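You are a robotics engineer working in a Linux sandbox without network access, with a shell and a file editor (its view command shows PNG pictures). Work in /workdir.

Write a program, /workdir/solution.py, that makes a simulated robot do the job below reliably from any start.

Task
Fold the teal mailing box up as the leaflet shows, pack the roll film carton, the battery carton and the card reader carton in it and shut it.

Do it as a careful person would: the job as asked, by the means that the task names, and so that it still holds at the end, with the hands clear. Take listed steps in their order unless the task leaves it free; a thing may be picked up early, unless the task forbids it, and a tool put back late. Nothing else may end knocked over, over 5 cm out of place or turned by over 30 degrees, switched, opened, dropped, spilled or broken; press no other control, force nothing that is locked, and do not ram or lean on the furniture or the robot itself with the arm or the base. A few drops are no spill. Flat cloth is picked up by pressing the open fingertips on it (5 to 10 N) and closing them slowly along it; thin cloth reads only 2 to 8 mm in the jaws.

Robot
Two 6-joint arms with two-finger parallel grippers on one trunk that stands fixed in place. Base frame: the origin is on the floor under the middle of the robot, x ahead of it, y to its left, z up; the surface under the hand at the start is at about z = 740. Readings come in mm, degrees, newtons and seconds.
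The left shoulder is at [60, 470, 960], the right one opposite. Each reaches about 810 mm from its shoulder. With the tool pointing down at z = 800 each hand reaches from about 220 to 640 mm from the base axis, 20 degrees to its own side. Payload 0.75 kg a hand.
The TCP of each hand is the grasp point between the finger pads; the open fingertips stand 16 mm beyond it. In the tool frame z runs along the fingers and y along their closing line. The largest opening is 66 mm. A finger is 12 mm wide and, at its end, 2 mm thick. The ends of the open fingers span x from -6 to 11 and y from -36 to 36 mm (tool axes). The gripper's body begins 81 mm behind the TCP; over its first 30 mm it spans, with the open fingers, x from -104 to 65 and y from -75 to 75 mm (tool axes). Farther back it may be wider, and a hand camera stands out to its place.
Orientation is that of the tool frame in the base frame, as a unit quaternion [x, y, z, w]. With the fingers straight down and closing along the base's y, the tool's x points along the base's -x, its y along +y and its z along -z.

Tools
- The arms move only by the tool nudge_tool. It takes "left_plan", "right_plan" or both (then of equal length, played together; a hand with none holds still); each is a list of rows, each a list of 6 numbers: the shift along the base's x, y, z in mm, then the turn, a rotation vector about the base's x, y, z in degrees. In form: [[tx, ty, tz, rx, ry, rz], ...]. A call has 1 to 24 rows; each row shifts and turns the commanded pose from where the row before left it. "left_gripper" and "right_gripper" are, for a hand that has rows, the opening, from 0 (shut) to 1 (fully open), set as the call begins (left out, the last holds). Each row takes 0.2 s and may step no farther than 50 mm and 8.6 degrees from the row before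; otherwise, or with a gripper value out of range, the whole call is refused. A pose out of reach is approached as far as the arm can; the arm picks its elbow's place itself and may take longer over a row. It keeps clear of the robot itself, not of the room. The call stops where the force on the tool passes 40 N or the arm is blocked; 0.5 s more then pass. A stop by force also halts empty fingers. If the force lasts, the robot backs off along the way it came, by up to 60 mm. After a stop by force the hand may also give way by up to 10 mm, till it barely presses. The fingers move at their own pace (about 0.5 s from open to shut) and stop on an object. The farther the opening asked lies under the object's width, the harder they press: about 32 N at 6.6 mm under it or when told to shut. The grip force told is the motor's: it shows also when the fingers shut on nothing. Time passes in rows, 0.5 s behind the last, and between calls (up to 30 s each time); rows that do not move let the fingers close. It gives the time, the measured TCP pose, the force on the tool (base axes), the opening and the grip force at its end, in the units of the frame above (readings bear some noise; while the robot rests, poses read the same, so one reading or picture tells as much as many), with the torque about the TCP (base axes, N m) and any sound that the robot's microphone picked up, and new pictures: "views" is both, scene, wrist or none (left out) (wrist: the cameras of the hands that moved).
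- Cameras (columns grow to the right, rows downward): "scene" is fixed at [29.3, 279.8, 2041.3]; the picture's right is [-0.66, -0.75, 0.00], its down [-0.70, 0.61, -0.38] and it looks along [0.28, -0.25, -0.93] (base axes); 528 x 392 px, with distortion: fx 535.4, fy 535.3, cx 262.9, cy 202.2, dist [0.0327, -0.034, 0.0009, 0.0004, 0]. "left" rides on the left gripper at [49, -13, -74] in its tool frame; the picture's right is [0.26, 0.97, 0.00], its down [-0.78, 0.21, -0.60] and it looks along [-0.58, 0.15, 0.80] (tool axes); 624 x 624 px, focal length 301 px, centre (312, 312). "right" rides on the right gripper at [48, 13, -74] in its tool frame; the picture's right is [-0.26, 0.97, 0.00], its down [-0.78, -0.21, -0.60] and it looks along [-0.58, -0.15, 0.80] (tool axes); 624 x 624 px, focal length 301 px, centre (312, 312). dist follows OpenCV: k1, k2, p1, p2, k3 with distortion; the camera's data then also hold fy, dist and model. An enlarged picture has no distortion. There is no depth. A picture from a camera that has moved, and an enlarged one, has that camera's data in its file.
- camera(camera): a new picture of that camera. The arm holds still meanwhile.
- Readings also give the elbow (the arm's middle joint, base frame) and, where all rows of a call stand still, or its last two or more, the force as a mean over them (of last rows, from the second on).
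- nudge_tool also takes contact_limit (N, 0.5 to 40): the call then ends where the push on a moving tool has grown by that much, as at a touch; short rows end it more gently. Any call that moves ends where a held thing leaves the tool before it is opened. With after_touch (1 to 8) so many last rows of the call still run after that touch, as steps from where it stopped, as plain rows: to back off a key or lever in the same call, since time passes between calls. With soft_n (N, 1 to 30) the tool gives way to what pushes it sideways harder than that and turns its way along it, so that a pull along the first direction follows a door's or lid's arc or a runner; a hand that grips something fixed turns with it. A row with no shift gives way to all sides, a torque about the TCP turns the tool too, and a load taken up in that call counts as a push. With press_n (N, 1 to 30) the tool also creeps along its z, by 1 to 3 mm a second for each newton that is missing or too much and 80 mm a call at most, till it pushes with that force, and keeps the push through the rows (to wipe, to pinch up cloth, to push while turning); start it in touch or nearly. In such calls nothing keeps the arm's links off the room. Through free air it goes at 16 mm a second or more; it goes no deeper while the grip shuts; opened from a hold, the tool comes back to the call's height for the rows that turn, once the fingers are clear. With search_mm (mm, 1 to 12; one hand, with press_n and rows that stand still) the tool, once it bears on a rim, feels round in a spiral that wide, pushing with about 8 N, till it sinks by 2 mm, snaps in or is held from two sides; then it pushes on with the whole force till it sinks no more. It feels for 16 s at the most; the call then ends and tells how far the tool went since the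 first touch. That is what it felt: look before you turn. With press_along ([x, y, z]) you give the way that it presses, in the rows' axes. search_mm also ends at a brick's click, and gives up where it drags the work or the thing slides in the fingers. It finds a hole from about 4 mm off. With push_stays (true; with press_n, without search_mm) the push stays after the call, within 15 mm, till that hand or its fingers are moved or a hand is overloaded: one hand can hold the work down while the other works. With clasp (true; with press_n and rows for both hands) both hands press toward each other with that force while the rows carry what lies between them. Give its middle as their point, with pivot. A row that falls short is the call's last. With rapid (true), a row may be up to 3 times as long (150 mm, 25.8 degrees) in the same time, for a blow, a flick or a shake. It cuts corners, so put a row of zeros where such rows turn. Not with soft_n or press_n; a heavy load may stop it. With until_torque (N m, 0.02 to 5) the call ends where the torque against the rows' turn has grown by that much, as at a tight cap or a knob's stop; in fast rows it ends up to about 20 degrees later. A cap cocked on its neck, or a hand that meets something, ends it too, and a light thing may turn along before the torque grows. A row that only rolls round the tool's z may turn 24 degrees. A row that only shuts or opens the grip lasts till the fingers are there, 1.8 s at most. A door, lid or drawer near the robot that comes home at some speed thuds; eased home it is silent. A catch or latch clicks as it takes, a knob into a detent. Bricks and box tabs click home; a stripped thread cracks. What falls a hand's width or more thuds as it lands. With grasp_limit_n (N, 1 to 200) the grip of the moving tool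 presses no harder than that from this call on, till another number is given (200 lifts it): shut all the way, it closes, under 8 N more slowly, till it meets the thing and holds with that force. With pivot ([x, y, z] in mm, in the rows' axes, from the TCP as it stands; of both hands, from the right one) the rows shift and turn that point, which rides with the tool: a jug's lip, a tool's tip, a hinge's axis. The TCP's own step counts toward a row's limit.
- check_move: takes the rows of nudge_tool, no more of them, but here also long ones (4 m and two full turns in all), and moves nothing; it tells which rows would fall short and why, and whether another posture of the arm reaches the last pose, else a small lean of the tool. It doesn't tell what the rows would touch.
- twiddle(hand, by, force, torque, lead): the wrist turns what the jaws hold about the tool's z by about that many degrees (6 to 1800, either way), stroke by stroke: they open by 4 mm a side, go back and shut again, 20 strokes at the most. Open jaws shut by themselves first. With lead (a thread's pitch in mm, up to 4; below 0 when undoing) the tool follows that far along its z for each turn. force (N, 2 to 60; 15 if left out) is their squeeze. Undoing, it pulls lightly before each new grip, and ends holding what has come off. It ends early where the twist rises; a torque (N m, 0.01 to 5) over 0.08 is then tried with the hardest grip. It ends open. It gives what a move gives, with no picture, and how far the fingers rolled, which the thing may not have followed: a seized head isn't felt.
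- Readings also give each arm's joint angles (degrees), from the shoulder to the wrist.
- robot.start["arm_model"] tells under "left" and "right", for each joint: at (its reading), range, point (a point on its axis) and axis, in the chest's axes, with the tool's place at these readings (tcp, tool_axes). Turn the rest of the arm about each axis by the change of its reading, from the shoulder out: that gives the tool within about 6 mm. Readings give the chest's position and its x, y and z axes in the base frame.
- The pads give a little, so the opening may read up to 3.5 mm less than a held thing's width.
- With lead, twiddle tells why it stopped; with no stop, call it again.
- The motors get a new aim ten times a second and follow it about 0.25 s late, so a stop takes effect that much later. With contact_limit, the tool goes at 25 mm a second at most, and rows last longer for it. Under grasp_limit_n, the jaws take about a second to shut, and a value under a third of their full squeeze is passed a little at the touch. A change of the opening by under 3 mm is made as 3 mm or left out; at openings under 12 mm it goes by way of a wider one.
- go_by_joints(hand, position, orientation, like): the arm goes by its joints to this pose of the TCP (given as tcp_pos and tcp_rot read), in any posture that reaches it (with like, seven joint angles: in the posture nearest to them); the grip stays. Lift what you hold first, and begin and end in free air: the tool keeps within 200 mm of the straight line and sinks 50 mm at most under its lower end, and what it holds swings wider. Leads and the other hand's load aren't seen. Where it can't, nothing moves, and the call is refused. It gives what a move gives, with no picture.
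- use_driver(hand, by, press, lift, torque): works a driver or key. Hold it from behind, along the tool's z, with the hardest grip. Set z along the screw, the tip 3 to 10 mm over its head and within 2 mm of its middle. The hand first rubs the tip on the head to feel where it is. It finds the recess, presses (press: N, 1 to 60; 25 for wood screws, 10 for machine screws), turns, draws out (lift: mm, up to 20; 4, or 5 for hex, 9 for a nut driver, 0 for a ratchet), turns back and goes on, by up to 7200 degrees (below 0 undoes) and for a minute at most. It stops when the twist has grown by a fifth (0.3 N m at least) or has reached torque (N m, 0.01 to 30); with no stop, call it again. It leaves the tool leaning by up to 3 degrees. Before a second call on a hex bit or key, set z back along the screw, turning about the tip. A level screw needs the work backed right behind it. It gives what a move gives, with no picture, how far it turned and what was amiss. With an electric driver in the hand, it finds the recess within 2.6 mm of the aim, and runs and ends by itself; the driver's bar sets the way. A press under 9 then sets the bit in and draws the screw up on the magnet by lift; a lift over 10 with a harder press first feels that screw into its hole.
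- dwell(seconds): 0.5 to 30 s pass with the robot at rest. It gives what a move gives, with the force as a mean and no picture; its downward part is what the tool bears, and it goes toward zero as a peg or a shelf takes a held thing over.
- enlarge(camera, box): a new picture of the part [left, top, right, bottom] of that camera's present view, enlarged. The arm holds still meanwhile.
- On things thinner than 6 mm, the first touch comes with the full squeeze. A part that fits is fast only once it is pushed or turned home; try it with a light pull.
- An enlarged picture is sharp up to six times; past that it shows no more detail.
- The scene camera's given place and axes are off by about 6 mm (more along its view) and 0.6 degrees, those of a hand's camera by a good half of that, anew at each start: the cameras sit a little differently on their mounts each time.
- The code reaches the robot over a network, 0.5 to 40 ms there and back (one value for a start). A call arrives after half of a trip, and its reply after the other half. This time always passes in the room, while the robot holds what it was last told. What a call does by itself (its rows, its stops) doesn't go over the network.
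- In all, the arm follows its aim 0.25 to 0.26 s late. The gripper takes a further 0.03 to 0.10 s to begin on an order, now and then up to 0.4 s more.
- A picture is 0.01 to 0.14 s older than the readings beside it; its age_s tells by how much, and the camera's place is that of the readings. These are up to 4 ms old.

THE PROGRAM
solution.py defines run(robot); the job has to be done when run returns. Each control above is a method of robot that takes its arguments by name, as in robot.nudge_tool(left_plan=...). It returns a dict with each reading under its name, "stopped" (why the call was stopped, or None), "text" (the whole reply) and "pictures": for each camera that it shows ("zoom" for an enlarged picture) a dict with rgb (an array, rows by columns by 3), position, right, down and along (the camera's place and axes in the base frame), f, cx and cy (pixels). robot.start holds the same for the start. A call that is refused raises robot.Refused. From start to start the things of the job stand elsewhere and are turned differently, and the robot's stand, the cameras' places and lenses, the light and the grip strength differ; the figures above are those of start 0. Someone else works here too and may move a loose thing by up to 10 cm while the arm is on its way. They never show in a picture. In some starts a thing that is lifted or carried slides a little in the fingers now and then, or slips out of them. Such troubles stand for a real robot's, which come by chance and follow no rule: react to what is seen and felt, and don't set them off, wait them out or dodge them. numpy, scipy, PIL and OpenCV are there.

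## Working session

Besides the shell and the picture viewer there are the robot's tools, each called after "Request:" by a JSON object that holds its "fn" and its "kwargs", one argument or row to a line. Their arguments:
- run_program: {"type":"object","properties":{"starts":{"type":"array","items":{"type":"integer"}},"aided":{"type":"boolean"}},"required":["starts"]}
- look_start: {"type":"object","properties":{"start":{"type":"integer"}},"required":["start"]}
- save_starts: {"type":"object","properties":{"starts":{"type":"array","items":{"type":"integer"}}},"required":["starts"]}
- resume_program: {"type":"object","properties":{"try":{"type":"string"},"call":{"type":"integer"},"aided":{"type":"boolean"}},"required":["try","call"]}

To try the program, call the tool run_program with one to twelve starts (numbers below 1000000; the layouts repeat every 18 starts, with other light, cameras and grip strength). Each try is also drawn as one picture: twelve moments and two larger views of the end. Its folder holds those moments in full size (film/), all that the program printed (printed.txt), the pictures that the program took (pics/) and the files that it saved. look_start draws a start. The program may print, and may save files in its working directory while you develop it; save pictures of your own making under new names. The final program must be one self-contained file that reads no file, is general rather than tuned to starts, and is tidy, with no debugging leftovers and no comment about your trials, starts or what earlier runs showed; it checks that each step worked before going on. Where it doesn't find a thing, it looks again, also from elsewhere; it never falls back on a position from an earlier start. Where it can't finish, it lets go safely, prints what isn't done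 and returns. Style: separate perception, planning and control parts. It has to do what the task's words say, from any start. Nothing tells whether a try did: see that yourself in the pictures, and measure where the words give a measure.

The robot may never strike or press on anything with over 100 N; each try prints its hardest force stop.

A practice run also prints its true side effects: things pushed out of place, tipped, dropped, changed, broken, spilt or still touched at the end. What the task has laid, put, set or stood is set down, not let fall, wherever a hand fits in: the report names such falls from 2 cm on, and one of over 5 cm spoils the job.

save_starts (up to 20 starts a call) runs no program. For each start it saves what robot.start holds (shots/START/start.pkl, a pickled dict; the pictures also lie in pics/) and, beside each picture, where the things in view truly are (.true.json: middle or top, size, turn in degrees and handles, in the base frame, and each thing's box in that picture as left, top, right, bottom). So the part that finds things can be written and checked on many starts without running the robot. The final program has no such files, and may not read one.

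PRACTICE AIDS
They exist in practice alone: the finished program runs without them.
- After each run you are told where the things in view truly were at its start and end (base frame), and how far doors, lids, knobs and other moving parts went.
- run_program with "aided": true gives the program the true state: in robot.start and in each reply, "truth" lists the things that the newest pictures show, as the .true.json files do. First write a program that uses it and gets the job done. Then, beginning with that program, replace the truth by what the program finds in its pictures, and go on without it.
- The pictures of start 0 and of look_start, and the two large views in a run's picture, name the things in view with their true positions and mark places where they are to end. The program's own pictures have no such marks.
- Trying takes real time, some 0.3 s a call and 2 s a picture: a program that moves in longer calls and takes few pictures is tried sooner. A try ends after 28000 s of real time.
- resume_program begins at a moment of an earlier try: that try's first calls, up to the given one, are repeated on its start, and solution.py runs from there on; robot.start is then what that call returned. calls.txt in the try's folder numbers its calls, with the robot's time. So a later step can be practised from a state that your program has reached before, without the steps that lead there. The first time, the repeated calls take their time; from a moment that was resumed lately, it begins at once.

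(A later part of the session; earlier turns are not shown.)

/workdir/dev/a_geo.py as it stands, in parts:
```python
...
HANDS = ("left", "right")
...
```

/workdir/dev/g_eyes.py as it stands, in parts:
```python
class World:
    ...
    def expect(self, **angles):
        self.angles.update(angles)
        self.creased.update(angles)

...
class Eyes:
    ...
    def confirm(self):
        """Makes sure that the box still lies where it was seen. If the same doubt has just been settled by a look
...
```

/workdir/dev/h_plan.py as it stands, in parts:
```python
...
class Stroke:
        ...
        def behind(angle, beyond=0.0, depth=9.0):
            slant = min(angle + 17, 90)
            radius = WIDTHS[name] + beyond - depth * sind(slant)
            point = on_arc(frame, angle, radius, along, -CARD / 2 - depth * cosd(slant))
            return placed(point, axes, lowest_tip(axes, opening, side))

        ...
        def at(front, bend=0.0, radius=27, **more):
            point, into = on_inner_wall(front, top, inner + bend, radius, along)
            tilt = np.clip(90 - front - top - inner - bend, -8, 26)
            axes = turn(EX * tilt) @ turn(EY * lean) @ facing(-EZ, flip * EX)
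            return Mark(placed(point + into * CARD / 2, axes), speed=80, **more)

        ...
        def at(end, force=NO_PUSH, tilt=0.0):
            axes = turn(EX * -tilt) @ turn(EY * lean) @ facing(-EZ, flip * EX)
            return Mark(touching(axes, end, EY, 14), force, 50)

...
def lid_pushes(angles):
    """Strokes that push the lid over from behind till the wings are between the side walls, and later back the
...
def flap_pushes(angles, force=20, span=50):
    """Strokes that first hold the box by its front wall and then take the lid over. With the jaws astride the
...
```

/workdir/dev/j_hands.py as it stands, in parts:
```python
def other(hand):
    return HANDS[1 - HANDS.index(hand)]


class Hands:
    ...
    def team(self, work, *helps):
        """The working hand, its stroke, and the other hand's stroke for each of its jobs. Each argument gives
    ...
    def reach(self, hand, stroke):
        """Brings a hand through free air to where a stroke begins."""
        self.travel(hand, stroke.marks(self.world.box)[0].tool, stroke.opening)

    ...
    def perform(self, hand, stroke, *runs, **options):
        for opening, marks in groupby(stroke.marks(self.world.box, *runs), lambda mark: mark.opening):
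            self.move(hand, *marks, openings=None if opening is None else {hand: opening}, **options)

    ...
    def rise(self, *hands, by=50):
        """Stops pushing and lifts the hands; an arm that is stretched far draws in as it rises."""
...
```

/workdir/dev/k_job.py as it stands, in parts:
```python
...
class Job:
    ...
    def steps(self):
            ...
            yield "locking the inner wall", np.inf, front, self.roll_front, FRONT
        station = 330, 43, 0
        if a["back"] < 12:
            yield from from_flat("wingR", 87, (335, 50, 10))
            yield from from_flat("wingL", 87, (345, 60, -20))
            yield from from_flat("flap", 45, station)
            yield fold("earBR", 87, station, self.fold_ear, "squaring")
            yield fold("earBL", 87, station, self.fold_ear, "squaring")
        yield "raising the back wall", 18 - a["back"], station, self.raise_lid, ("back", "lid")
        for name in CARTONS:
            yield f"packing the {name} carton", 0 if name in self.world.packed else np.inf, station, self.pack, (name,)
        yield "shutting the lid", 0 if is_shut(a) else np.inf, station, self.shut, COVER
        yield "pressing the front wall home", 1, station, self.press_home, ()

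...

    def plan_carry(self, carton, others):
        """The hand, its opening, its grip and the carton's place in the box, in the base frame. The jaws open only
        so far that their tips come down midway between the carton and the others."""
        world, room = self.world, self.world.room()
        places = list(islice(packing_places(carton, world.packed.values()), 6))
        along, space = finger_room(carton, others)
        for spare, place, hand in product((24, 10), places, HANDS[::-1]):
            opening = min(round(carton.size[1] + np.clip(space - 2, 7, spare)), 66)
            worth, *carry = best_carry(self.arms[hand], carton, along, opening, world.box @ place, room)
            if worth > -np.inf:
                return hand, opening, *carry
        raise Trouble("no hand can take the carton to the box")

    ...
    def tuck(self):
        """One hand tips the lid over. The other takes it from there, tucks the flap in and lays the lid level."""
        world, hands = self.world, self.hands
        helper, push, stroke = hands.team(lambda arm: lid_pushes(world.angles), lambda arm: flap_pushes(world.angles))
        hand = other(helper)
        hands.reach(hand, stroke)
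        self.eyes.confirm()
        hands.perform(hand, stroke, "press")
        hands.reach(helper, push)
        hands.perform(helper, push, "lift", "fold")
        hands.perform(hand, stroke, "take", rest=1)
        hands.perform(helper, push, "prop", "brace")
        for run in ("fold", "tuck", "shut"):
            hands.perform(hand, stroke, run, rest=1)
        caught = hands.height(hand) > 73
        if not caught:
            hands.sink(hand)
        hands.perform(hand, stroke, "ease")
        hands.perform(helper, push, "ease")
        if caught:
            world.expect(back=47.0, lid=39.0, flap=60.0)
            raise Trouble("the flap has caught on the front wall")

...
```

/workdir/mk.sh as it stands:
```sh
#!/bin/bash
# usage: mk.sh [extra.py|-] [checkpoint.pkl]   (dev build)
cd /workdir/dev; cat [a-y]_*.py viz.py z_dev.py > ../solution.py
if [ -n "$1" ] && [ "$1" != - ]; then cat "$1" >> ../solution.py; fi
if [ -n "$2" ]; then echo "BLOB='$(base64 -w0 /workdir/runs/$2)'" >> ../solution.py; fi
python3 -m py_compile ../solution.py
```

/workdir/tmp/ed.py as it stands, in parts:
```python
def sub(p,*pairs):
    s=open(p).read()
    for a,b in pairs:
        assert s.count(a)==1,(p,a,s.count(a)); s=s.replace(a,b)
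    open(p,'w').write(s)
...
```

```bash
cd /workdir && sed -n '/^def lid_lifts/,/^def packing_places/p' dev/h_plan.py | head -60; sed -n '/^def lid_pushes/,$p' dev/h_plan.py | head -130; sed -n 1,143p dev/h_plan.py
```

```text
def lid_lifts(angles):
    """Strokes that take the flap by its faces and raise the back wall and the lid with it."""
    for lean, flip, highest in product((0, 15, -15, 30, -30), (1, -1), (80, 70)):
        def at(back, flap, radius=22, **more):
            m = panel_poses(dict(back=back, flap=flap))["flap"]
            axes = m[:3, :3] @ turn(EZ * lean) @ facing(-EY, flip * EX)
            return Mark(placed(apply(m, (0, FLAP_CREASE + radius, CARD / 2)), axes), speed=120, **more)

        back, flap = angles["back"] + 0.7 * angles["lid"], angles["flap"] + 0.3 * angles["lid"]
        rests = 0.59 * (highest - 16)
        yield Stroke(36, abs(lean) / 15 + (80 - highest) / 3, moves=COVER,
                     grip=[at(back, flap, 65), at(back, flap)] + [at(back, flap, opening=0)] * 3,
                     lift=[at(a, np.interp(a, (0, 45, 80), (flap, 55, 42))) for a in np.linspace(back, highest, 8)[1:]]
                     + [at(a, 50) for a in np.linspace(highest, rests, 4)[1:]],
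                     ease=[at(rests, 50, opening=36)] * 2 + [at(rests, 50, 65, opening=36)])


SHUT_FINGERS = np.concatenate([finger_section(0, back) for back in range(0, 50, 2)])


def against(m, axes, y, end):
    """The tool pose in which the shut fingers touch the outer face of a panel (pose m) that ends at `end`,
    their tip at `y`."""
    tool = placed(apply(m, (0, y, 0)), axes)
    points = apply(inverse(m) @ tool, SHUT_FINGERS)
    return pose(-points[points[:, 1] <= end, 2].max() * m[:3, 2]) @ tool


HANDED_OVER = dict(back=90, lid=44)


def lid_pushes(angles):
    """Strokes that push the lid over from behind till the wings are between the side walls, and later back the
    box up by its back wall."""
    for lean, swing, roll in product((30, 38), (0, 20, -20), (0, 90, 180, -90)):
        axes = leaning(swing - 90, lean, roll)

        def at(back, lid, radius, force=0.0, clear=0.0):
            m = panel_poses(dict(back=back, lid=lid))["lid"]
            tool = against(m, axes, LID_CREASE + radius, FLAP_CREASE + 1)
            return Mark(pose(clear * EY) @ tool, force * m[:3, 2], 120)

        back, lid, last = angles["back"], angles["lid"], HANDED_OVER["lid"]
        behind = against(panel_poses(dict(back=88))["back"], axes, LID_CREASE - 10, LID_CREASE + 1)
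        yield Stroke(0, abs(swing) / 20 + (roll != 0), moves=COVER,
                     lift=[at(back, lid, 108, clear=45), at(back, lid, 108)]
                     + [at(a, lid, 108, 2) for a in np.linspace(back, 91, 6)[1:]],
                     fold=[at(91, a, 105, 3) for a in np.linspace(lid, last, 6)[1:]],
                     prop=[at(91, last, 105, clear=30), Mark(pose((0, 25, 20)) @ behind), Mark(pose(15 * EY) @ behind),
                           Mark(behind, speed=60)],
                     brace=[Mark(behind, -3 * EY)],
                     ease=[Mark(pose(15 * EY) @ behind), Mark(pose((0, 25, 20)) @ behind)])


def flap_pushes(angles, force=20, span=50):
    """Strokes that first hold the box by its front wall and then take the lid over. With the jaws astride the
    flap's crease, one finger steers the flap in behind the front wall and the other brings the lid down."""
    over_box = Room(np.eye(4), {**angles, **HANDED_OVER})
    for lean, sideways, side in product((38, 46), (0, 12, -12), (1, -1)):
        def tilted(by):
def lid_pushes(angles):
    """Strokes that push the lid over from behind till the wings are between the side walls, and later back the
    box up by its back wall."""
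    for lean, swing, roll in product((30, 38), (0, 20, -20), (0, 90, 180, -90)):
        axes = leaning(swing - 90, lean, roll)

        def at(back, lid, radius, force=0.0, clear=0.0):
            m = panel_poses(dict(back=back, lid=lid))["lid"]
            tool = against(m, axes, LID_CREASE + radius, FLAP_CREASE + 1)
            return Mark(pose(clear * EY) @ tool, force * m[:3, 2], 120)

        back, lid, last = angles["back"], angles["lid"], HANDED_OVER["lid"]
        behind = against(panel_poses(dict(back=88))["back"], axes, LID_CREASE - 10, LID_CREASE + 1)
        yield Stroke(0, abs(swing) / 20 + (roll != 0), moves=COVER,
                     lift=[at(back, lid, 108, clear=45), at(back, lid, 108)]
                     + [at(a, lid, 108, 2) for a in np.linspace(back, 91, 6)[1:]],
                     fold=[at(91, a, 105, 3) for a in np.linspace(lid, last, 6)[1:]],
                     prop=[at(91, last, 105, clear=30), Mark(pose((0, 25, 20)) @ behind), Mark(pose(15 * EY) @ behind),
                           Mark(behind, speed=60)],
                     brace=[Mark(behind, -3 * EY)],
                     ease=[Mark(pose(15 * EY) @ behind), Mark(pose((0, 25, 20)) @ behind)])


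def flap_pushes(angles, force=20, span=50):
    """Strokes that first hold the box by its front wall and then take the lid over. With the jaws astride the
    flap's crease, one finger steers the flap in behind the front wall and the other brings the lid down."""
    over_box = Room(np.eye(4), {**angles, **HANDED_OVER})
    for lean, sideways, side in product((38, 46), (0, 12, -12), (1, -1)):
        def tilted(by):
            return turn(EX * by) @ turn(EY * sideways) @ np.diag([-side, side, -1.0])

        def on_flap(lid, flap, least=3, radius=30, clear=0.0, down=2):
            m = panel_poses(dict(back=89, lid=lid, flap=flap))["flap"]
            axes = tilted(max(np.degrees(np.arcsin(radius * sind(flap) / span)) + lid - 91, least))
            push = np.interp(flap, (angles["flap"], 105), (0, 4.5)) * m[:3, 2] - down * EZ * (least < 4)
            tool = placed(apply(m, (0, FLAP_CREASE + radius, -clear)), axes, lowest_tip(axes, span, -side))
            return Mark(tool, push, 60, span)

        def on_lid(lid, tilt, force):
            m, axes = panel_poses(dict(back=89, lid=lid))["lid"], tilted(tilt)
            tool = placed(apply(m, (0, FLAP_CREASE - 44, 0)), axes, lowest_tip(axes, 64, side))
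            return Mark(tool, -force * EZ, 60, 64)

        over, on = (placed((0, -68, z), tilted(lean), lowest_tip(tilted(lean))) for z in (72, 57.5))
        flap = angles["flap"]
        if over_box.to_card(hand_points(on, 0), set(PANELS) - set(COVER)) > 7:
            yield Stroke(0, abs(sideways) / 12, moves=COVER, shared=["press", "take"],
                         press=[Mark(over), Mark(on, speed=40), Mark(on, force * vec(0, 0.3, -1))],
                         take=[Mark(on), Mark(pose((0, -35, 20)) @ on), Mark(pose((0, -35, 115)) @ on),
                               on_flap(44, flap, lean, clear=16), on_flap(44, flap, lean),
                               on_flap(53, flap + 14, lean)],
                         fold=[on_flap(54, flap + 16), on_flap(57, 80), on_flap(60, 92), on_flap(63, 101),
                               on_flap(66, 105)],
                         tuck=[on_flap(71, 104), on_flap(76, 101, down=3), on_flap(81, 97, radius=16, down=6)],
                         shut=[on_lid(83, 3, 7), on_lid(87, 0, 6), on_lid(90, 0, 4)],
                         ease=[on_lid(88, 0, 0), on_lid(75, 0, 0)])


def lid_presses(angles):
    """Strokes that press the lid down near its flap."""
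    for lean, swing, roll in product((10, 20, 30), (0, 25, -25), (0, 90, 180, -90)):
        axes = leaning(swing + 90, lean, roll)

        def at(lid, force=0.0):
            m = panel_poses(dict(back=88, lid=lid))["lid"]
            return Mark(against(m, axes, FLAP_CREASE - 16, FLAP_CREASE), -force * EZ, 50)

        first = min(angles["lid"] + angles["back"] - 88, 88)
        yield Stroke(0, abs(swing) / 25 + lean / 20, moves=COVER,
                     press=[at(first - 10), at(first), at((first + 91) / 2, 4), at(91, 4)], ease=[at(89), at(78)])


# ----------------------------------------------------------------------------------------------------------------------
# Planning: strokes for the hands, rated for reach and room, and routes to them
# ----------------------------------------------------------------------------------------------------------------------

NO_PUSH = np.zeros(3)


class Mark:
    """A pose that the tool is to pass, the force (N) it is to push with there, the speed (mm/s) of the way
    and, if the fingers are to move, their opening (mm) for the way."""

    def __init__(self, tool, push=NO_PUSH, speed=150.0, opening=None):
        self.tool, self.push, self.speed, self.opening = tool, np.asarray(push, float), speed, opening

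    def seen_from(self, frame):
        return Mark(frame @ self.tool, frame[:3, :3] @ self.push, self.speed, self.opening)


def facing(z, x):
    """Tool axes with the fingers along z and the tool's x as near to x as may be."""
    z = unit(z)
    y = unit(np.cross(z, x))
    return np.stack([np.cross(y, z), y, z], 1)


def leaning(heading, lean, roll=0.0):
    """Tool axes: fingers down but tipped by `lean` toward the compass direction `heading`, the camera on the
    side they come from, then rolled about the fingers."""
    return turn(EZ * heading) @ turn(EY * -lean) @ np.diag([-1.0, 1, -1]) @ turn(EZ * roll)


def placed(point, axes, tool_point=(3, 0, 16)):
    """The tool pose with these axes that puts a point of the tool (the tip of the shut fingers) at a place."""
    return pose(np.asarray(point, float) - axes @ tool_point, axes)


READY = vec(30, 10, 100, 0, 60, 0)


def posture(arm, tool):
    """Joint angles for a tool pose with the wrist bent the usual way; None if there are none."""
    q = arm.kin.solve(tool, READY)
    if q is not None and q[4] < 0:
        q = np.r_[q[:3], wrap(q[3] + 180), -q[4], wrap(q[5] + 180)]
    if q is not None:
        q[3:] = wrap(q[3:])
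    return q if arm.kin.margin(q) > 4 else None


def bearing(arm, point):
    return np.degrees(np.arctan2(*(np.asarray(point)[1::-1] - arm.kin.shoulder[1::-1])))


def finger_section(opening, back):
    """Points on the fingers' surface at this distance behind their end, in the tool's frame."""
    low, high = -2 - 0.38 * min(back, 71), 8.5 + 0.176 * back + max(0, min(back, 66) - 54) * 0.57
    faces = 0.1 * back, 1.5 + min(0.435 * back, 15.5 + 0.176 * back)
    return np.array([(x, side * (opening / 2 + y), 16 - back)
                     for y in faces for x in np.linspace(low, high, 3) for side in (-1, 1)])


@lru_cache
def finger_points(opening):
    return np.concatenate([finger_section(opening, back) for back in (0, 4, 9, 14, 20, 27, 35, 44, 54, 66, 78)])


def block(xs, ys, zs, spacing=20):
    axes = [np.linspace(a, b, int(abs(b - a) / spacing) + 2) for a, b in (xs, ys, zs)]
    return np.stack(np.meshgrid(*axes), -1).reshape(-1, 3)


BODY = np.concatenate([block((-22, 20), (-76, 76), (-74, -100)), block((-110, -40), (-26, 26), (-90, -140)),
                       block((20, 63), (-25, 25), (-71, -90)), block((-25, 25), (-30, 30), (-110, -220))])


def hand_points(tool, opening):
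    return apply(tool, np.concatenate([finger_points(opening), BODY]))


def parking(arm, eye):
    """A posture at the arm's own side in which it hides little of the table from the scene camera."""
    rays = np.concatenate([block((190, 540), (-60, 470), (TABLE_Z, TABLE_Z), 35),
                           block((290, 620), (-390, -100), (TABLE_Z, TABLE_Z), 35)]) - eye
    rays /= np.linalg.norm(rays, axis=1)[:, None]
    choices, places = [], ((300, 480, 980), (280, 560, 940), (240, 640, 900), (130, 720, 900), (20, 740, 900))
    for rank, (x, y, z) in enumerate(places):
        point = vec(x, -y * arm.kin.sign, z)
        q = posture(arm, placed(point, leaning(bearing(arm, point), 0)))
        if q is not None:
            tool, joints, _ = arm.kin.chain(q)
            links = np.concatenate([np.linspace(joints[1:3], joints[2:4], 8).reshape(-1, 3), apply(tool, BODY[::4])])
            apart = np.linalg.norm(np.cross(links[:, None] - eye, rays), axis=2).min(0)
            choices.append(((apart < 40).sum() + 3 * rank, q))
    return min(choices, key=lambda choice: choice[0])[1]


def overlook(arm, point, height):
    """A tool pose from which the hand's camera looks down on a point of the table."""
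    heading = bearing(arm, point)
    reach = np.clip(np.linalg.norm(point[:2] - arm.kin.shoulder[:2]) - 0.5 * height, 220, 480)
    spot = arm.kin.shoulder[:2] + reach * vec(cosd(heading), sind(heading))
    return placed((*spot, point[2] + height), leaning(heading, 0))


def survey_postures(arm, box):
    """Postures from which the hand's camera sees the flat blank from many sides, one after the other."""
    middle = apply(box, (0, 50, 0))
    middle[:2] = np.clip(middle[:2], (280, -50), (400, 200))
    heading = bearing(arm, middle)
    postures = []
    for swing, lean, roll, height in ((0, 5, 0, 140), (-60, 30, 10, 105), (-60, 35, 80, 100), (0, 40, 130, 100),
                                      (60, 35, 50, 95), (50, 30, -50, 115), (0, 45, -120, 95), (0, 20, -70, 95)):
        axes = leaning(heading + swing, lean, roll + swing)
        sight = axes @ nominal_mount(arm.hand)[:3, 2]
        tip = middle + height * EZ - np.r_[unit(sight[:2]) * min(90, -height * np.hypot(*sight[:2]) / sight[2]), 0]
        for back in range(0, 200, 10):
            tool = placed(tip - back * vec(cosd(heading), sind(heading), 0), axes)
            tool[0, 3] -= max(0.0, hand_points(tool, 66)[:, 0].max() - 470)
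            q = posture(arm, tool)
            if q is not None and 35 < q[2] < 150 and abs(q[3]) < 95 and 18 < q[4] < 115:
                postures.append(q)
                break
    return postures


def crease_frame(angles, name):
    """A frame on a crease, in the box's frame: x along the crease's axis, y the way the panel points at an
    angle of zero, z the way it folds."""
    parent, point, axis, _ = PANELS[name]
    return panel_poses(angles)[parent] @ pose(point, np.stack([axis, np.cross(EZ, axis), EZ], 1))


def on_arc(frame, angle, radius, along=0.0, lift=0.0):
    """The point at this radius on a panel folded by this angle, `lift` off its middle plane toward its inside."""
    return apply(frame, (along, radius * cosd(angle) - lift * sind(angle), radius * sind(angle) + lift * cosd(angle)))


def lowest_tip(axes, opening=0.0, side=1):
    """The point of a finger's end that touches a level surface first."""
    slope = axes[2, 0]
    return vec(3.25 if abs(slope) < 0.03 else -2 if slope > 0 else 8.5, side * opening / 2, 16)
```

```bash
cd /workdir && sed -n '/^== .*raising the back wall/,/^== .*packing the roll/p;/^== .*shutting the lid/,$p' runs/077_start57/log.txt | cut -c1-220; cat dev/c_model.py | sed -n 1,105p
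```

```text
== #400 t=918 real=1389 raising the back wall 1
  worth 10.5
  #403 press R[-3 4 5] e[-3 -0 1] F[2 4 18] o0.0 T 335 38 -5 front=90 inner=98 earBL=91 earFL=90 sideL=89 earBR=93 earFR=90 sideR=89 top=81
  #404 press_harder R[-3 4 5] e[-3 -0 1] F[3 4 22] o0.0 T 335 38 -5 front=90 inner=98 earBL=91 earFL=90 sideL=89 earBR=93 earFR=90 sideR=89 top=81
  #406 grip+lift+ease L[-0 272 19] e[-0 0 0] F[-5 1 4] o36.0 T 335 38 -5 front=90 inner=99 earBL=91 earFL=90 sideL=89 flap=53 earBR=93 earFR=90 sideR=89 top=81
  #407 grip+lift+ease L[-0 271 19] e[-0 -1 -0] F[-6 1 6] o1.8 T 335 38 -5 front=90 inner=99 earBL=91 earFL=90 sideL=89 flap=51 earBR=93 earFR=90 sideR=89 top=81
  #408 grip+lift+ease L[-1 218 138] e[-1 -2 1] F[9 -7 -2] o1.8 T 335 37 -5 front=90 inner=99 earBL=91 earFL=90 sideL=89 lid=2 flap=49 earBR=93 earFR=90 sideR=89 top=81
  #409 grip+lift+ease L[-0 221 181] e[-0 -0 0] F[-1 -1 -6] o35.7 T 335 37 -5 back=24 front=90 inner=99 earBL=91 earFL=90 sideL=89 flap=49 earBR=93 earFR=90 sideR=89 top=81
  #412 fit 0.86 as 0.03 box [336.5  38.7] -5.0 front=90 top=86 inner=94 back=22 flap=50 sideL=87 wingL=90 earFL=90 earBL=94 sideR=90 wingR=91 earFR=90 earBR=94 | T 335 38 -5 back=24 wingL=91 flap=49 wingR=91
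== #412 t=946 real=1425 packing the roll film carton 1
== #485 t=1056 real=1574 shutting the lid 1
  worth 8.7
  #488 press R[-2 -68 58] e[-2 0 0] F[-1 -5 17] o0.0 T 335 38 -5 back=24 front=90 inner=99 earBL=91 earFL=90 sideL=89 earBR=93 earFR=90 sideR=89 top=81
  #490 lift+fold L[0 -1 131] e[0 1 -0] F[-6 8 2] o0.0 T 335 38 -5 front=90 inner=99 earFL=91 wingL=91 sideL=89 lid=45 flap=50 earFR=91 wingR=91 sideR=89 top=81
  #491 take R[1 -103 177] e[0 0 4] F[-1 -1 -5] o0.0 T 335 38 -5 back=90 front=90 inner=99 earBL=91 wingL=91 lid=45 flap=50 earBR=93 wingR=91 sideR=89 top=80
  #492 take R[-2 -41 146] e[-2 1 4] F[1 2 6] o49.8 T 335 37 -5 back=90 front=90 inner=99 earBL=91 wingL=91 lid=52 flap=61 earBR=93 earFR=90 wingR=91 top=80
  #493 prop+brace L[-1 77 49] e[-1 -2 4] F[-3 3 -4] o0.0 T 335 37 -5 back=90 front=90 inner=99 earBL=91 wingL=91 sideL=89 lid=52 flap=61 earBR=93 wingR=91 top=80
  #494 fold R[0 -29 90] e[-0 1 3] F[7 11 -0] o50.4 T 335 36 -5 back=90 front=90 inner=99 earBL=91 wingL=91 lid=65 flap=114 earBR=93 earFR=90 wingR=91 top=80
  #495 tuck R[0 -37 65] e[-0 -1 -0] F[-7 -17 4] o50.7 T 335 37 -5 back=89 front=90 inner=99 earBL=91 earFL=90 lid=82 flap=101 earBR=93 earFR=90 wingR=91 top=80
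  #496 shut R[-1 -49 57] e[-2 -1 -0] F[-3 -5 4] o63.9 T 334 27 -6 back=90 front=90 inner=99 earBL=92 earFL=90 lid=89 flap=91 earBR=93 earFR=90 wingR=91 top=80
  #497 ease R[0 -44 84] e[0 1 3] F[-0 -2 -6] o63.9 T 334 27 -6 back=88 front=90 inner=99 earBL=90 earFL=90 lid=91 flap=89 earBR=90 earFR=90 wingR=91 top=80
  #498 ease L[-0 102 65] e[-0 -2 1] F[6 -4 -7] o0.0 T 334 27 -6 back=88 front=90 inner=99 earBL=90 earFL=90 lid=91 flap=89 earBR=90 earFR=90 wingR=91 top=80
  #502 fit 0.86 as 0.06 box [335.3  27. ] -5.4 front=90 top=86 inner=94 back=86 lid=92 flap=90 sideL=88 wingL=90 earFL=90 earBL=94 sideR=91 wingR=90 earFR=90 earBR=95 | T 334 27 -6 back=88 earBL=90
== #502 t=1100 real=1638 pressing the front wall home 1
  worth 15.5
  worth 15.5
  #504 astray 0.19
  #505 press L[-23 -65 57] e[-3 1 -3] F[-1 2 18] o0.0 T 334 27 -6 front=90 inner=99 earFL=90 wingL=91 sideL=89 lid=91 flap=87 earFR=90 wingR=91 sideR=89 top=82
  #506 press_harder L[-23 -65 56] e[-3 1 -4] F[3 -7 24] o0.0 T 334 27 -6 front=90 inner=94 earFL=90 wingL=91 sideL=89 lid=92 flap=87 earFR=90 wingR=91 sideR=89 top=86
  #507 press_harder L[-24 -65 56] e[-4 1 -4] F[-2 2 27] o0.0 T 334 27 -6 front=90 inner=92 earFL=90 wingL=91 sideL=89 lid=92 flap=87 earFR=90 wingR=91 sideR=89 top=88
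  #508 lean_on L[-25 -65 56] e[-5 1 -4] F[-2 1 31] o0.0 T 334 27 -6 front=90 inner=91 earFL=90 wingL=91 sideL=89 lid=92 flap=87 earFR=90 wingR=91 sideR=89 top=89
  #511 fit 0.88 as 0.05 box [335.3  27.2] -5.4 front=90 top=86 inner=94 back=86 lid=93 flap=90 sideL=88 wingL=90 earFL=90 earBL=94 sideR=91 wingR=90 earFR=90 earBR=95 | T 334 27 -6 back=88 earBL=89
PRINT The box is folded, packed and shut.
end real s 1663 t 1117.0 {'lifting the right side wall': 1, 'folding the right side wall': 1, 'lifting the left side wall': 1, 'folding the left side wall': 1, 'folding the left front ear': 1, 'folding the left back ear'
TABLE_Z = 740.0
CARD = 3.0  # the card's thickness
PLATE_X, PLATE_Z = 178.0, 845.0  # the front edge of the plate that carries the arms


def mirrored(half):
    return half + [(-x, y) for x, y in reversed(half)]


def make_panels():
    """name: (parent, point on the crease, crease axis, outline), all in the flat blank's frame."""
    panels = {
        "base": (None, None, None, mirrored([(86.5, -71.5), (86.5, 71.5)])),
        "front": ("base", (0, -71.5), (-1, 0), mirrored([(88.3, -125.6), (88.3, -78), (86.5, -71.5)])),
        "top": ("front", (0, -124.6), (-1, 0), mirrored([(84.5, -131.2), (84.5, -124.6)])),
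        "inner": ("top", (0, -131.2), (-1, 0), mirrored(
            [(30.3, -183.3), (32.3, -186.2), (63.5, -186.2), (65.5, -183.3), (81.3, -183.3), (84.3, -131.2)])),
        "back": ("base", (0, 71.5), (1, 0), mirrored([(86.6, 71.5), (86.6, 125.6)])),
        "lid": ("back", (0, 124.9), (1, 0), mirrored([(82.8, 124.9), (82.8, 258.2)])),
        "flap": ("lid", (0, 257.8), (1, 0), mirrored([(77.3, 257.8), (65.5, 302.3)])),
    }
    ear = [(90, 68.3), (138.1, 68.3), (138.1, 108.5), (128.2, 128.4), (90, 128.4)]
    wing = [(82.2, 131.5), (91.4, 133.5), (100.3, 139.1), (109.3, 149.1), (118.2, 163), (127.2, 181),
            (127.2, 233.7), (82.2, 251.2)]
    side = [(86.5, -69.1), (139.8, -69.1), (139.8, 69.1), (86.5, 69.1)]
    for tag, s in (("L", -1), ("R", 1)):
        panels["side" + tag] = ("base", (s * 86.5, 0), (0, -s), [(s * x, y) for x, y in side][::s])
        panels["wing" + tag] = ("lid", (s * 82.2, 0), (0, -s), [(s * x, y) for x, y in wing][::s])
        for end, e in (("F", -1), ("B", 1)):
            panels["ear" + end + tag] = ("side" + tag, (0, e * 68.3), (e, 0),
                                         [(s * x, e * y) for x, y in ear][::s * e])
    return {name: (parent, parent and vec(*point, CARD / 2), parent and vec(*axis, 0), np.array(outline, float))
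            for name, (parent, point, axis, outline) in panels.items()}


PANELS = make_panels()
CREASES = [name for name in PANELS if name != "base"]
SLOTS = [np.array([(s * 29.4, -67.8), (s * 29.4, -63.2), (s * 66.2, -63.2), (s * 66.2, -67.8)][::s])
         for s in (-1, 1)]


def panel_poses(angles):
    """Where each panel's points of the flat blank have gone, in the box's frame."""
    poses = {}
    for name, (parent, point, axis, _) in PANELS.items():
        poses[name] = poses[parent] @ turn_about(point, axis * angles.get(name, 0.0)) if parent else np.eye(4)
    return poses


LOCKED = dict(front=90.0, top=86.0, inner=94.0, sideL=89.0, sideR=89.0, earFL=90.0, earFR=90.0)
SHUT = dict(back=89.0, lid=90.0, flap=90.0, wingL=90.0, wingR=90.0)


def is_locked(angles):
    """Whether the inner wall is rolled home over the front ears."""
    return angles.get("front", 0) > 80 and angles["top"] + angles["inner"] > 165


def is_tucked(angles):
    """Whether the lid is so far down that its flap is in the box."""
    return angles.get("back", 0) > 70 and angles["back"] + angles["lid"] > 160


def is_shut(angles):
    return angles.get("back", 0) > 80 and angles["back"] + angles["lid"] > 174


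def covered(angles):
    """The panels that lie between others."""
    in_front, under_lid = ("earFL", "earFR"), ("wingL", "wingR", "flap", "earBL", "earBR")
    return (in_front if is_locked(angles) else ()) + (under_lid if is_shut(angles) else ())


def inside(outline, points):
    x, y = points[..., 0, None], points[..., 1, None]
    a, b = outline, np.roll(outline, -1, 0)
    crosses = (a[:, 1] > y) != (b[:, 1] > y)
    at = a[:, 0] + (y - a[:, 1]) * (b[:, 0] - a[:, 0]) / (b[:, 1] - a[:, 1] + 1e-9)
    return (crosses & (x < at)).sum(-1) % 2 == 1


def make_edges(spacing=4.0):
    """Points on the edges of each panel, the outward normals there, and whether the edge is cut or a crease."""
    edges = {}
    for name, (_, _, _, outline) in PANELS.items():
        points, normals = [], []
        for loop in [outline] + (SLOTS if name == "base" else []):
            for a, b in zip(loop, np.roll(loop, -1, 0)):
                length = np.linalg.norm(b - a)
                count = int((length - 2) / spacing + 0.5)
                for s in (np.arange(count) + 0.5) / max(count, 1):
                    points.append(a + (b - a) * s)
                    normals.append(vec(b[1] - a[1], a[0] - b[0]) / length)
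        points, normals = np.array(points), np.array(normals)
        cut = np.ones(len(points), bool)
        for other in PANELS:
            if other != name:
                cut &= ~inside(PANELS[other][3], points + 0.6 * normals)
        edges[name] = (points, normals, cut)
    return edges


EDGES = make_edges()
```

```bash
cd /workdir && sed -n '191,345p' dev/h_plan.py; sed -n '/^def strip_presses/,/^def [a-z_]*(/p' dev/h_plan.py; grep -n "COVER" dev/*.py | head -20; cat tmp/ed.py
```

```text
def strained_slack(arm, mark, opening):
    """A push is made by aiming beyond the mark. That aim, too, has to be in reach and clear of the robot."""
    q = posture(arm, mark.tool)
    if q is None:
        return -99.0
    q = q + arm.strain_of(q, mark.push)
    x, _, z = hand_points(arm.kin.forward(q), opening).T
    return min(3 * (arm.kin.margin(q) - 2), np.maximum(x - PLATE_X, z - PLATE_Z).min())


def swept(tools, opening):
    return cKDTree(np.concatenate([hand_points(tool, opening) for tool in tools]))


def gap(first, second):
    """The least distance between the spaces that two hands sweep."""
    small, large = sorted((first, second), key=lambda tree: tree.n)
    return min(large.query(small.data, distance_upper_bound=40)[0].min(), 40.0)


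class Stroke:
    """A way for one hand to do something: an opening (mm) and named runs of marks in the box's frame.
    `cost` tells how much less it is liked than others. `touches` names the standing panels that the fingers
    may come near, `moves` the panels that will have left their place, and `shared` the runs for which the other
    hand's work is planned, if not all."""

    def __init__(self, opening, cost=0.0, touches=PANELS, moves=(), shared=(), **runs):
        self.opening, self.cost, self.runs = opening, cost, runs
        self.touches, self.moves, self.shared = touches, moves, shared

    def marks(self, box, *names):
        return [mark.seen_from(box) for name in names or self.runs for mark in self.runs[name]]

    def seen_from(self, frame):
        return Stroke(self.opening, self.cost, self.touches, self.moves, self.shared,
                      **{name: self.marks(frame, name) for name in self.runs})

    def tools(self, box, *names):
        kept = []
        for mark in self.marks(box, *names):
            changes = [np.abs(mark.tool - tool) for tool in kept]
            if all(change.max() > 10 or change[:3, :3].max() > 0.15 for change in changes):
                kept.append(mark.tool)
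        return kept

    @property
    def widest(self):
        return max(mark.opening or self.opening for marks in self.runs.values() for mark in marks)


ENOUGH = 16.0  # a margin (mm or degrees) beyond which more is no better


def rated(arm, strokes, box, room):
    """Those of the strokes that can be done, each with the least of its margins and the space it sweeps."""
    found = []
    for stroke in strokes:
        tools = stroke.tools(box)
        margin = min(slack(arm, tools), ENOUGH)
        if margin > 0:
            margin = min(margin, strained_slack(arm, max(stroke.marks(box), key=lambda mark: mark.push @ mark.push),
                                                stroke.widest))
        if margin > 0:
            descent = np.concatenate([apply(tools[0], finger_points(stroke.opening)) + z * EZ for z in range(0, 41, 8)])
            margin = min(margin, room.clearance(tools, stroke.widest, but=stroke.moves),
                         3 * (room.to_card(descent) - 3))
        if margin > 0 and stroke.touches is not PANELS:
            fingers = np.concatenate([apply(tool, finger_points(stroke.opening)) for tool in tools])
            margin = min(margin, 2 * (room.to_card(fingers, room.lying.union(stroke.touches)) - 4))
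        if margin > 0:
            found.append((margin, stroke, swept(stroke.tools(box, *stroke.shared), stroke.widest)))
    return found


def best_pair(first, second):
    """Of two hands' rated strokes, the two that go together best, and their worth."""
    def worth(a, b, apart=np.inf):
        margin = min(a[0], b[0], apart - 12)
        return margin - a[1].cost - b[1].cost if margin > 0 else -np.inf

    best = -np.inf, None, None
    for a, b in sorted(product(first, second), key=lambda pair: -worth(*pair)):
        if worth(a, b) <= best[0]:
            break
        best = max(best, (worth(a, b, gap(a[2], b[2])), a[1], b[1]), key=lambda choice: choice[0])
    return best


def best_team(work, *helps):
    """The rated stroke of one hand that goes best with each of several jobs of the other hand.
    Gives its worth, the stroke and the other hand's strokes."""
    best = -np.inf,
    for choice in sorted(work, key=lambda choice: choice[1].cost - choice[0]):
        if choice[0] - choice[1].cost <= best[0]:
            break
        pairs = [best_pair([choice], job) for job in helps]
        worth = min((pair[0] for pair in pairs), default=choice[0] - choice[1].cost)
        best = max(best, (worth, choice[1], *(pair[2] for pair in pairs)), key=lambda team: team[0])
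    return best


def gap_to(arm, space):
    """The least distance from an arm's hand and forearm to the space that the other hand sweeps."""
    tool, joints, _ = arm.kin.chain(arm.joints)
    return min(gap(space, swept([tool], round(arm.opening))), space.query(np.linspace(*joints[2:4], 20))[0].min() - 36)


def route(arm, goal, opening, room, other, lowest=0, forced=False):
    """A clear path in free air, no lower than this over the table, from where the arm is aimed to a tool pose,
    which it comes down on. If `forced`, the best path is taken however tight it is."""
    end = posture(arm, goal)
    if end is None:
        raise Trouble(f"the {arm.hand} hand can't reach {goal[:3, 3].round()}")
    width, best = max(opening, round(arm.opening)), (-np.inf, None)
    for back, height in product((0, 50, 110, 200), (50, 100, 150, 220, 290)):
        over = []
        for tool in (arm.aimed_tool, goal):
            rise = pose((0, 0, max(room.table + max(height, lowest) - apply(tool, (3, 0, 16))[2], 0))) @ tool
            over.append([rise, pose(back * unit(vec(0, -arm.kin.sign, 0))) @ rise])
        try:
            up = arm.line([Mark(tool) for tool in over[0]], (arm.aim, NO_PUSH))
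            down = arm.line([Mark(tool) for tool in over[1]], (end, NO_PUSH))[::-1]
        except Trouble:
            continue
        across = arm.swing(down[0][0], up[-1][0])
        tools = [arm.kin.forward(q) for q in np.linspace(up[-1][0], down[0][0], 2 * len(across) + 1)]
        margin = min(room.clearance(tools, width, working=False) - 4, min(q[4] for q, _ in up + down) - 6, 12)
        if other:
            tools += [arm.kin.forward(q) for q, _ in up[1:] + down[:-1]]
            margin = min(margin, gap_to(other, swept(tools, width)) - 8)
        if margin > best[0]:
            best = margin, up + across + down[1:] + [(end, NO_PUSH)]
        if margin >= 12:
            break
    if best[1] is None or best[0] < -2 and not forced:
        raise Trouble(f"the {arm.hand} hand finds no clear way")
    return [step for step, before in zip(best[1], [None] + best[1])
            if before is None or np.abs(step[0] - before[0]).max() > 1e-3]


def holds(arm, box, spots, force=19):
    """Strokes that press the shut fingers on the card at one of these spots."""
    for rank, spot in enumerate(spots):
        for axes, lean in natural_axes(arm, box, (*spot, 0), (0, 10, 20, 28, 36, 44, 52), swings=(0, 25, 50)):
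            over, on = (placed((*spot, z), axes, lowest_tip(axes)) for z in (CARD + 12, CARD))
            yield Stroke(0, 1.5 * rank + lean / 20, (), press=[Mark(over), Mark(on, speed=40), Mark(on, -force * EZ)])


def next_stage(box, station):
    """Where to slide the box next on its way to a station. A blank that has to turn far does so about its middle,
    where there is room for that, and by no more than the fingertips can follow at one go."""
    left = yaw_of(inverse(box) @ station)
    if abs(left) < 50:
        return station
    yaw = yaw_of(box) + left / np.ceil(abs(left) / 42)
def strip_presses(places=(-66, 66, -55, 55), across=-68, force=17):
    """Strokes that press on the strip on top of the double front wall, the fingers' ends across it."""
    for along, lean, yaw, flip in product(places, (10, 20, 30), (0, 25, -25), (1, -1)):
        axes = turn(EZ * yaw) @ turn(EY * lean * np.sign(along)) @ facing(-EZ, flip * EY)
        over, on = (placed((along, across, z), axes) for z in (74, 60))
        yield Stroke(0, lean / 20 + abs(yaw) / 25 + (abs(along) > 60),
                     press=[Mark(over), Mark(on, speed=40), Mark(on, -force * EZ)])


def touching(axes, point, normal, depth):
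dev/e_find.py:48:COVER_GUESSES = [dict(back=back, lid=lid) for back in (0, 14, 28, 42, 56, 70, 86) for lid in (0, 16, 32, 48, 64, 80)]
dev/g_eyes.py:92:            shapes += [{**world.angles, **guess, "flap": 53.0} for guess in COVER_GUESSES]
dev/h_plan.py:694:COVER = ("back", "lid", "flap", "wingL", "wingR")
dev/h_plan.py:708:        yield Stroke(36, abs(lean) / 15 + (80 - highest) / 3, moves=COVER,
dev/h_plan.py:742:        yield Stroke(0, abs(swing) / 20 + (roll != 0), moves=COVER,
dev/h_plan.py:774:        if over_box.to_card(hand_points(on, 0), set(PANELS) - set(COVER)) > 7:
dev/h_plan.py:775:            yield Stroke(0, abs(sideways) / 12, moves=COVER, shared=["press", "take"],
dev/h_plan.py:797:        yield Stroke(0, abs(swing) / 25 + lean / 20, moves=COVER,
dev/k_job.py:58:        yield "shutting the lid", 0 if is_shut(a) else np.inf, station, self.shut, COVER
def sub(p,*pairs):
    s=open(p).read()
    for a,b in pairs:
        assert s.count(a)==1,(p,a,s.count(a)); s=s.replace(a,b)
    open(p,'w').write(s)
def between(p,a,b,new):
    s=open(p).read(); i=s.index(a); j=s.index(b,i) if b else len(s); open(p,'w').write(s[:i]+new+s[j:])
```

```bash
cd /workdir && rm -rf old/dev_v3 && cp -r dev old/dev_v3 && cat > tmp/e6.py <<'E'
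exec(open('tmp/ed.py').read())
sub('dev/h_plan.py',
('''    """Strokes that push the lid over from behind till the wings are between the side walls, and later back the
    box up by its back wall."""
''','''    """Strokes that push the lid from behind. They either stand the back wall up and let it come back, or go on till
    the wings are between the side walls, and then brace the back wall."""
'''),
('''                     fold=[at(91, a, 105, 3) for a in np.linspace(lid, last, 6)[1:]],
''','''                     stand=[at(91, a, 105, 3) for a in (12, 24)],
                     back=[at(a, 0, 108) for a in (90, 75, 60, 48, 38)] + [at(38, 0, 108, clear=45)],
                     fold=[at(91, a, 105, 3) for a in np.linspace(lid, last, 6)[1:]],
'''))
sub('dev/k_job.py',
('''        yield "raising the back wall", 18 - a["back"], station, self.raise_lid, ("back", "lid")
''','''        yield "raising the back wall", 18 - a["back"], station, self.raise_lid, ("back", "lid")
        yield "standing the back wall", 34 - a["back"], station, self.stand_back, ("back", "lid")
'''),
('''    def plan_carry(self, carton, others):
''','''    def behind_lid(self):
        """Lets one hand hold the box by its front wall and brings the other behind the lid. Gives each with its
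        stroke."""
        world, hands = self.world, self.hands
        helper, push, stroke = hands.team(lambda arm: lid_pushes(world.angles), lambda arm: flap_pushes(world.angles))
        hand = other(helper)
        hands.reach(hand, stroke)
        self.eyes.confirm()
        hands.perform(hand, stroke, "press")
        hands.reach(helper, push)
        return hand, stroke, helper, push

    def stand_back(self, *_):
        """Pushes the back wall upright against its ears. It stays about half way up."""
        *_, hand, stroke = self.behind_lid()
        self.hands.perform(hand, stroke, "lift", "stand", rest=5)
        self.hands.perform(hand, stroke, "back")
        self.world.expect(back=42.0)
        self.hands.rise(*HANDS)

    def plan_carry(self, carton, others):
'''),
('''        helper, push, stroke = hands.team(lambda arm: lid_pushes(world.angles), lambda arm: flap_pushes(world.angles))
        hand = other(helper)
        hands.reach(hand, stroke)
        self.eyes.confirm()
        hands.perform(hand, stroke, "press")
        hands.reach(helper, push)
        hands.perform(helper, push, "lift", "fold")
''','''        hand, stroke, helper, push = self.behind_lid()
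        hands.perform(helper, push, "lift", "fold")
'''))
E
python3 tmp/e6.py && ./mk.sh - 077_start57/ck/412.pkl && echo ok
```

```text
ok
```

Request:
{"fn": "resume_program", "kwargs": {
  "try": "077_start57",
  "call": 412,
  "aided": true
}}

```text
start 57: the program ran to its end; ended at 1143 s after 112 calls; force stops 0; side effects: none; picture: runs/080_start57/film.png
truly, at the start (base frame, mm): teal mailing box middle [429.0, -24.0, 741.0], turned 10.0 degrees; roll film carton middle [544.0, -299.0, 762.0], turned 88.0 degrees; teal mailing box inside top [428.0, -22.0, 743.0], turned 10.0 degrees; battery carton middle [459.0, -287.0, 759.0], turned 79.0 degrees; card reader carton middle [374.0, -284.0, 758.0], turned 87.0 degrees; teal mailing box left back ear middle [301.0, 53.0, 741.0], turned to 0.0 degrees (shut 90.0, open 0.0); teal mailing box left side middle [317.0, -43.0, 741.0], turned to -0.0 degrees (shut 90.0, open 0.0); mail order work board middle [459.0, -291.0, 744.0], turned 84.0 degrees; teal mailing box back wall middle [412.0, 73.0, 741.0], turned to -0.0 degrees (shut 90.0, open 0.0); teal mailing box left front ear middle [334.0, -139.0, 741.0], turned to -0.0 degrees (shut 90.0, open 0.0); teal mailing box left lid wing middle [295.0, 150.0, 741.0], turned to 0.0 degrees (shut 90.0, open 0.0); teal mailing box lid middle [396.0, 165.0, 741.0], turned to 0.0 degrees (shut 90.0, open 0.0); teal mailing box front wall middle [445.0, -121.0, 741.0], turned to -0.0 degrees (shut 90.0, open 0.0); white plug middle [550.0, -430.0, 745.0], turned -90.0 degrees; green plug middle [547.0, -464.0, 746.0], turned -90.0 degrees; teal mailing box inner wall middle [456.0, -179.0, 741.0], turned to -0.0 degrees (shut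 90.0, open 0.0)
truly, at the end (base frame, mm): teal mailing box middle [333.0, 29.0, 741.0], turned -6.0 degrees; blue plug middle [550.0, 510.0, 746.0], turned -90.0 degrees; yellow plug middle [539.0, -501.0, 747.0], turned -90.0 degrees; green plug middle [547.0, -464.0, 746.0], turned -90.0 degrees; mail order work board middle [459.0, -290.0, 744.0], turned 84.0 degrees; red plug middle [550.0, 550.0, 746.0], turned -90.0 degrees; white plug middle [550.0, -430.0, 745.0], turned -90.0 degrees; teal mailing box left back ear middle [283.0, 103.0, 768.0], turned to 89.4 degrees (shut 90.0, open 0.0); teal mailing box back wall middle [341.0, 101.0, 768.0], turned to 87.6 degrees (shut 90.0, open 0.0)
truly, parts that move: teal mailing box left back ear turns from 90 (shut) to 0 (open) degrees: 0 at the start, 0 to 91.3 on the way, 89.4 at the end; teal mailing box left side turns from 90 (shut) to 0 (open) degrees: -0 at the start, -0 to 89.2 on the way, 89.2 at the end; teal mailing box back wall turns from 90 (shut) to 0 (open) degrees: -0 at the start, -0 to 90.5 on the way, 87.6 at the end; teal mailing box left front ear turns from 90 (shut) to 0 (open) degrees: -0 at the start, -0 to 89.6 on the way, 89.6 at the end; teal mailing box left lid wing turns from 90 (shut) to 0 (open) degrees: 0 at the start, 0 to 90.9 on the way, 90.7 at the end; teal mailing box lid turns from 90 (shut) to 0 (open) degrees: 0 at the start, -0.1 to 91.8 on the way, 91.8 at the end; teal mailing box front wall turns from 90 (shut) to 0 (open) degrees: -0 at the start, -0 to 90.5 on the way, 89.5 at the end; teal mailing box inner wall turns from 90 (shut) to 0 (open) degrees: -0 at the start, -0 to 98.6 on the way, 90.5 at the end
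The box is folded, packed and shut.
```

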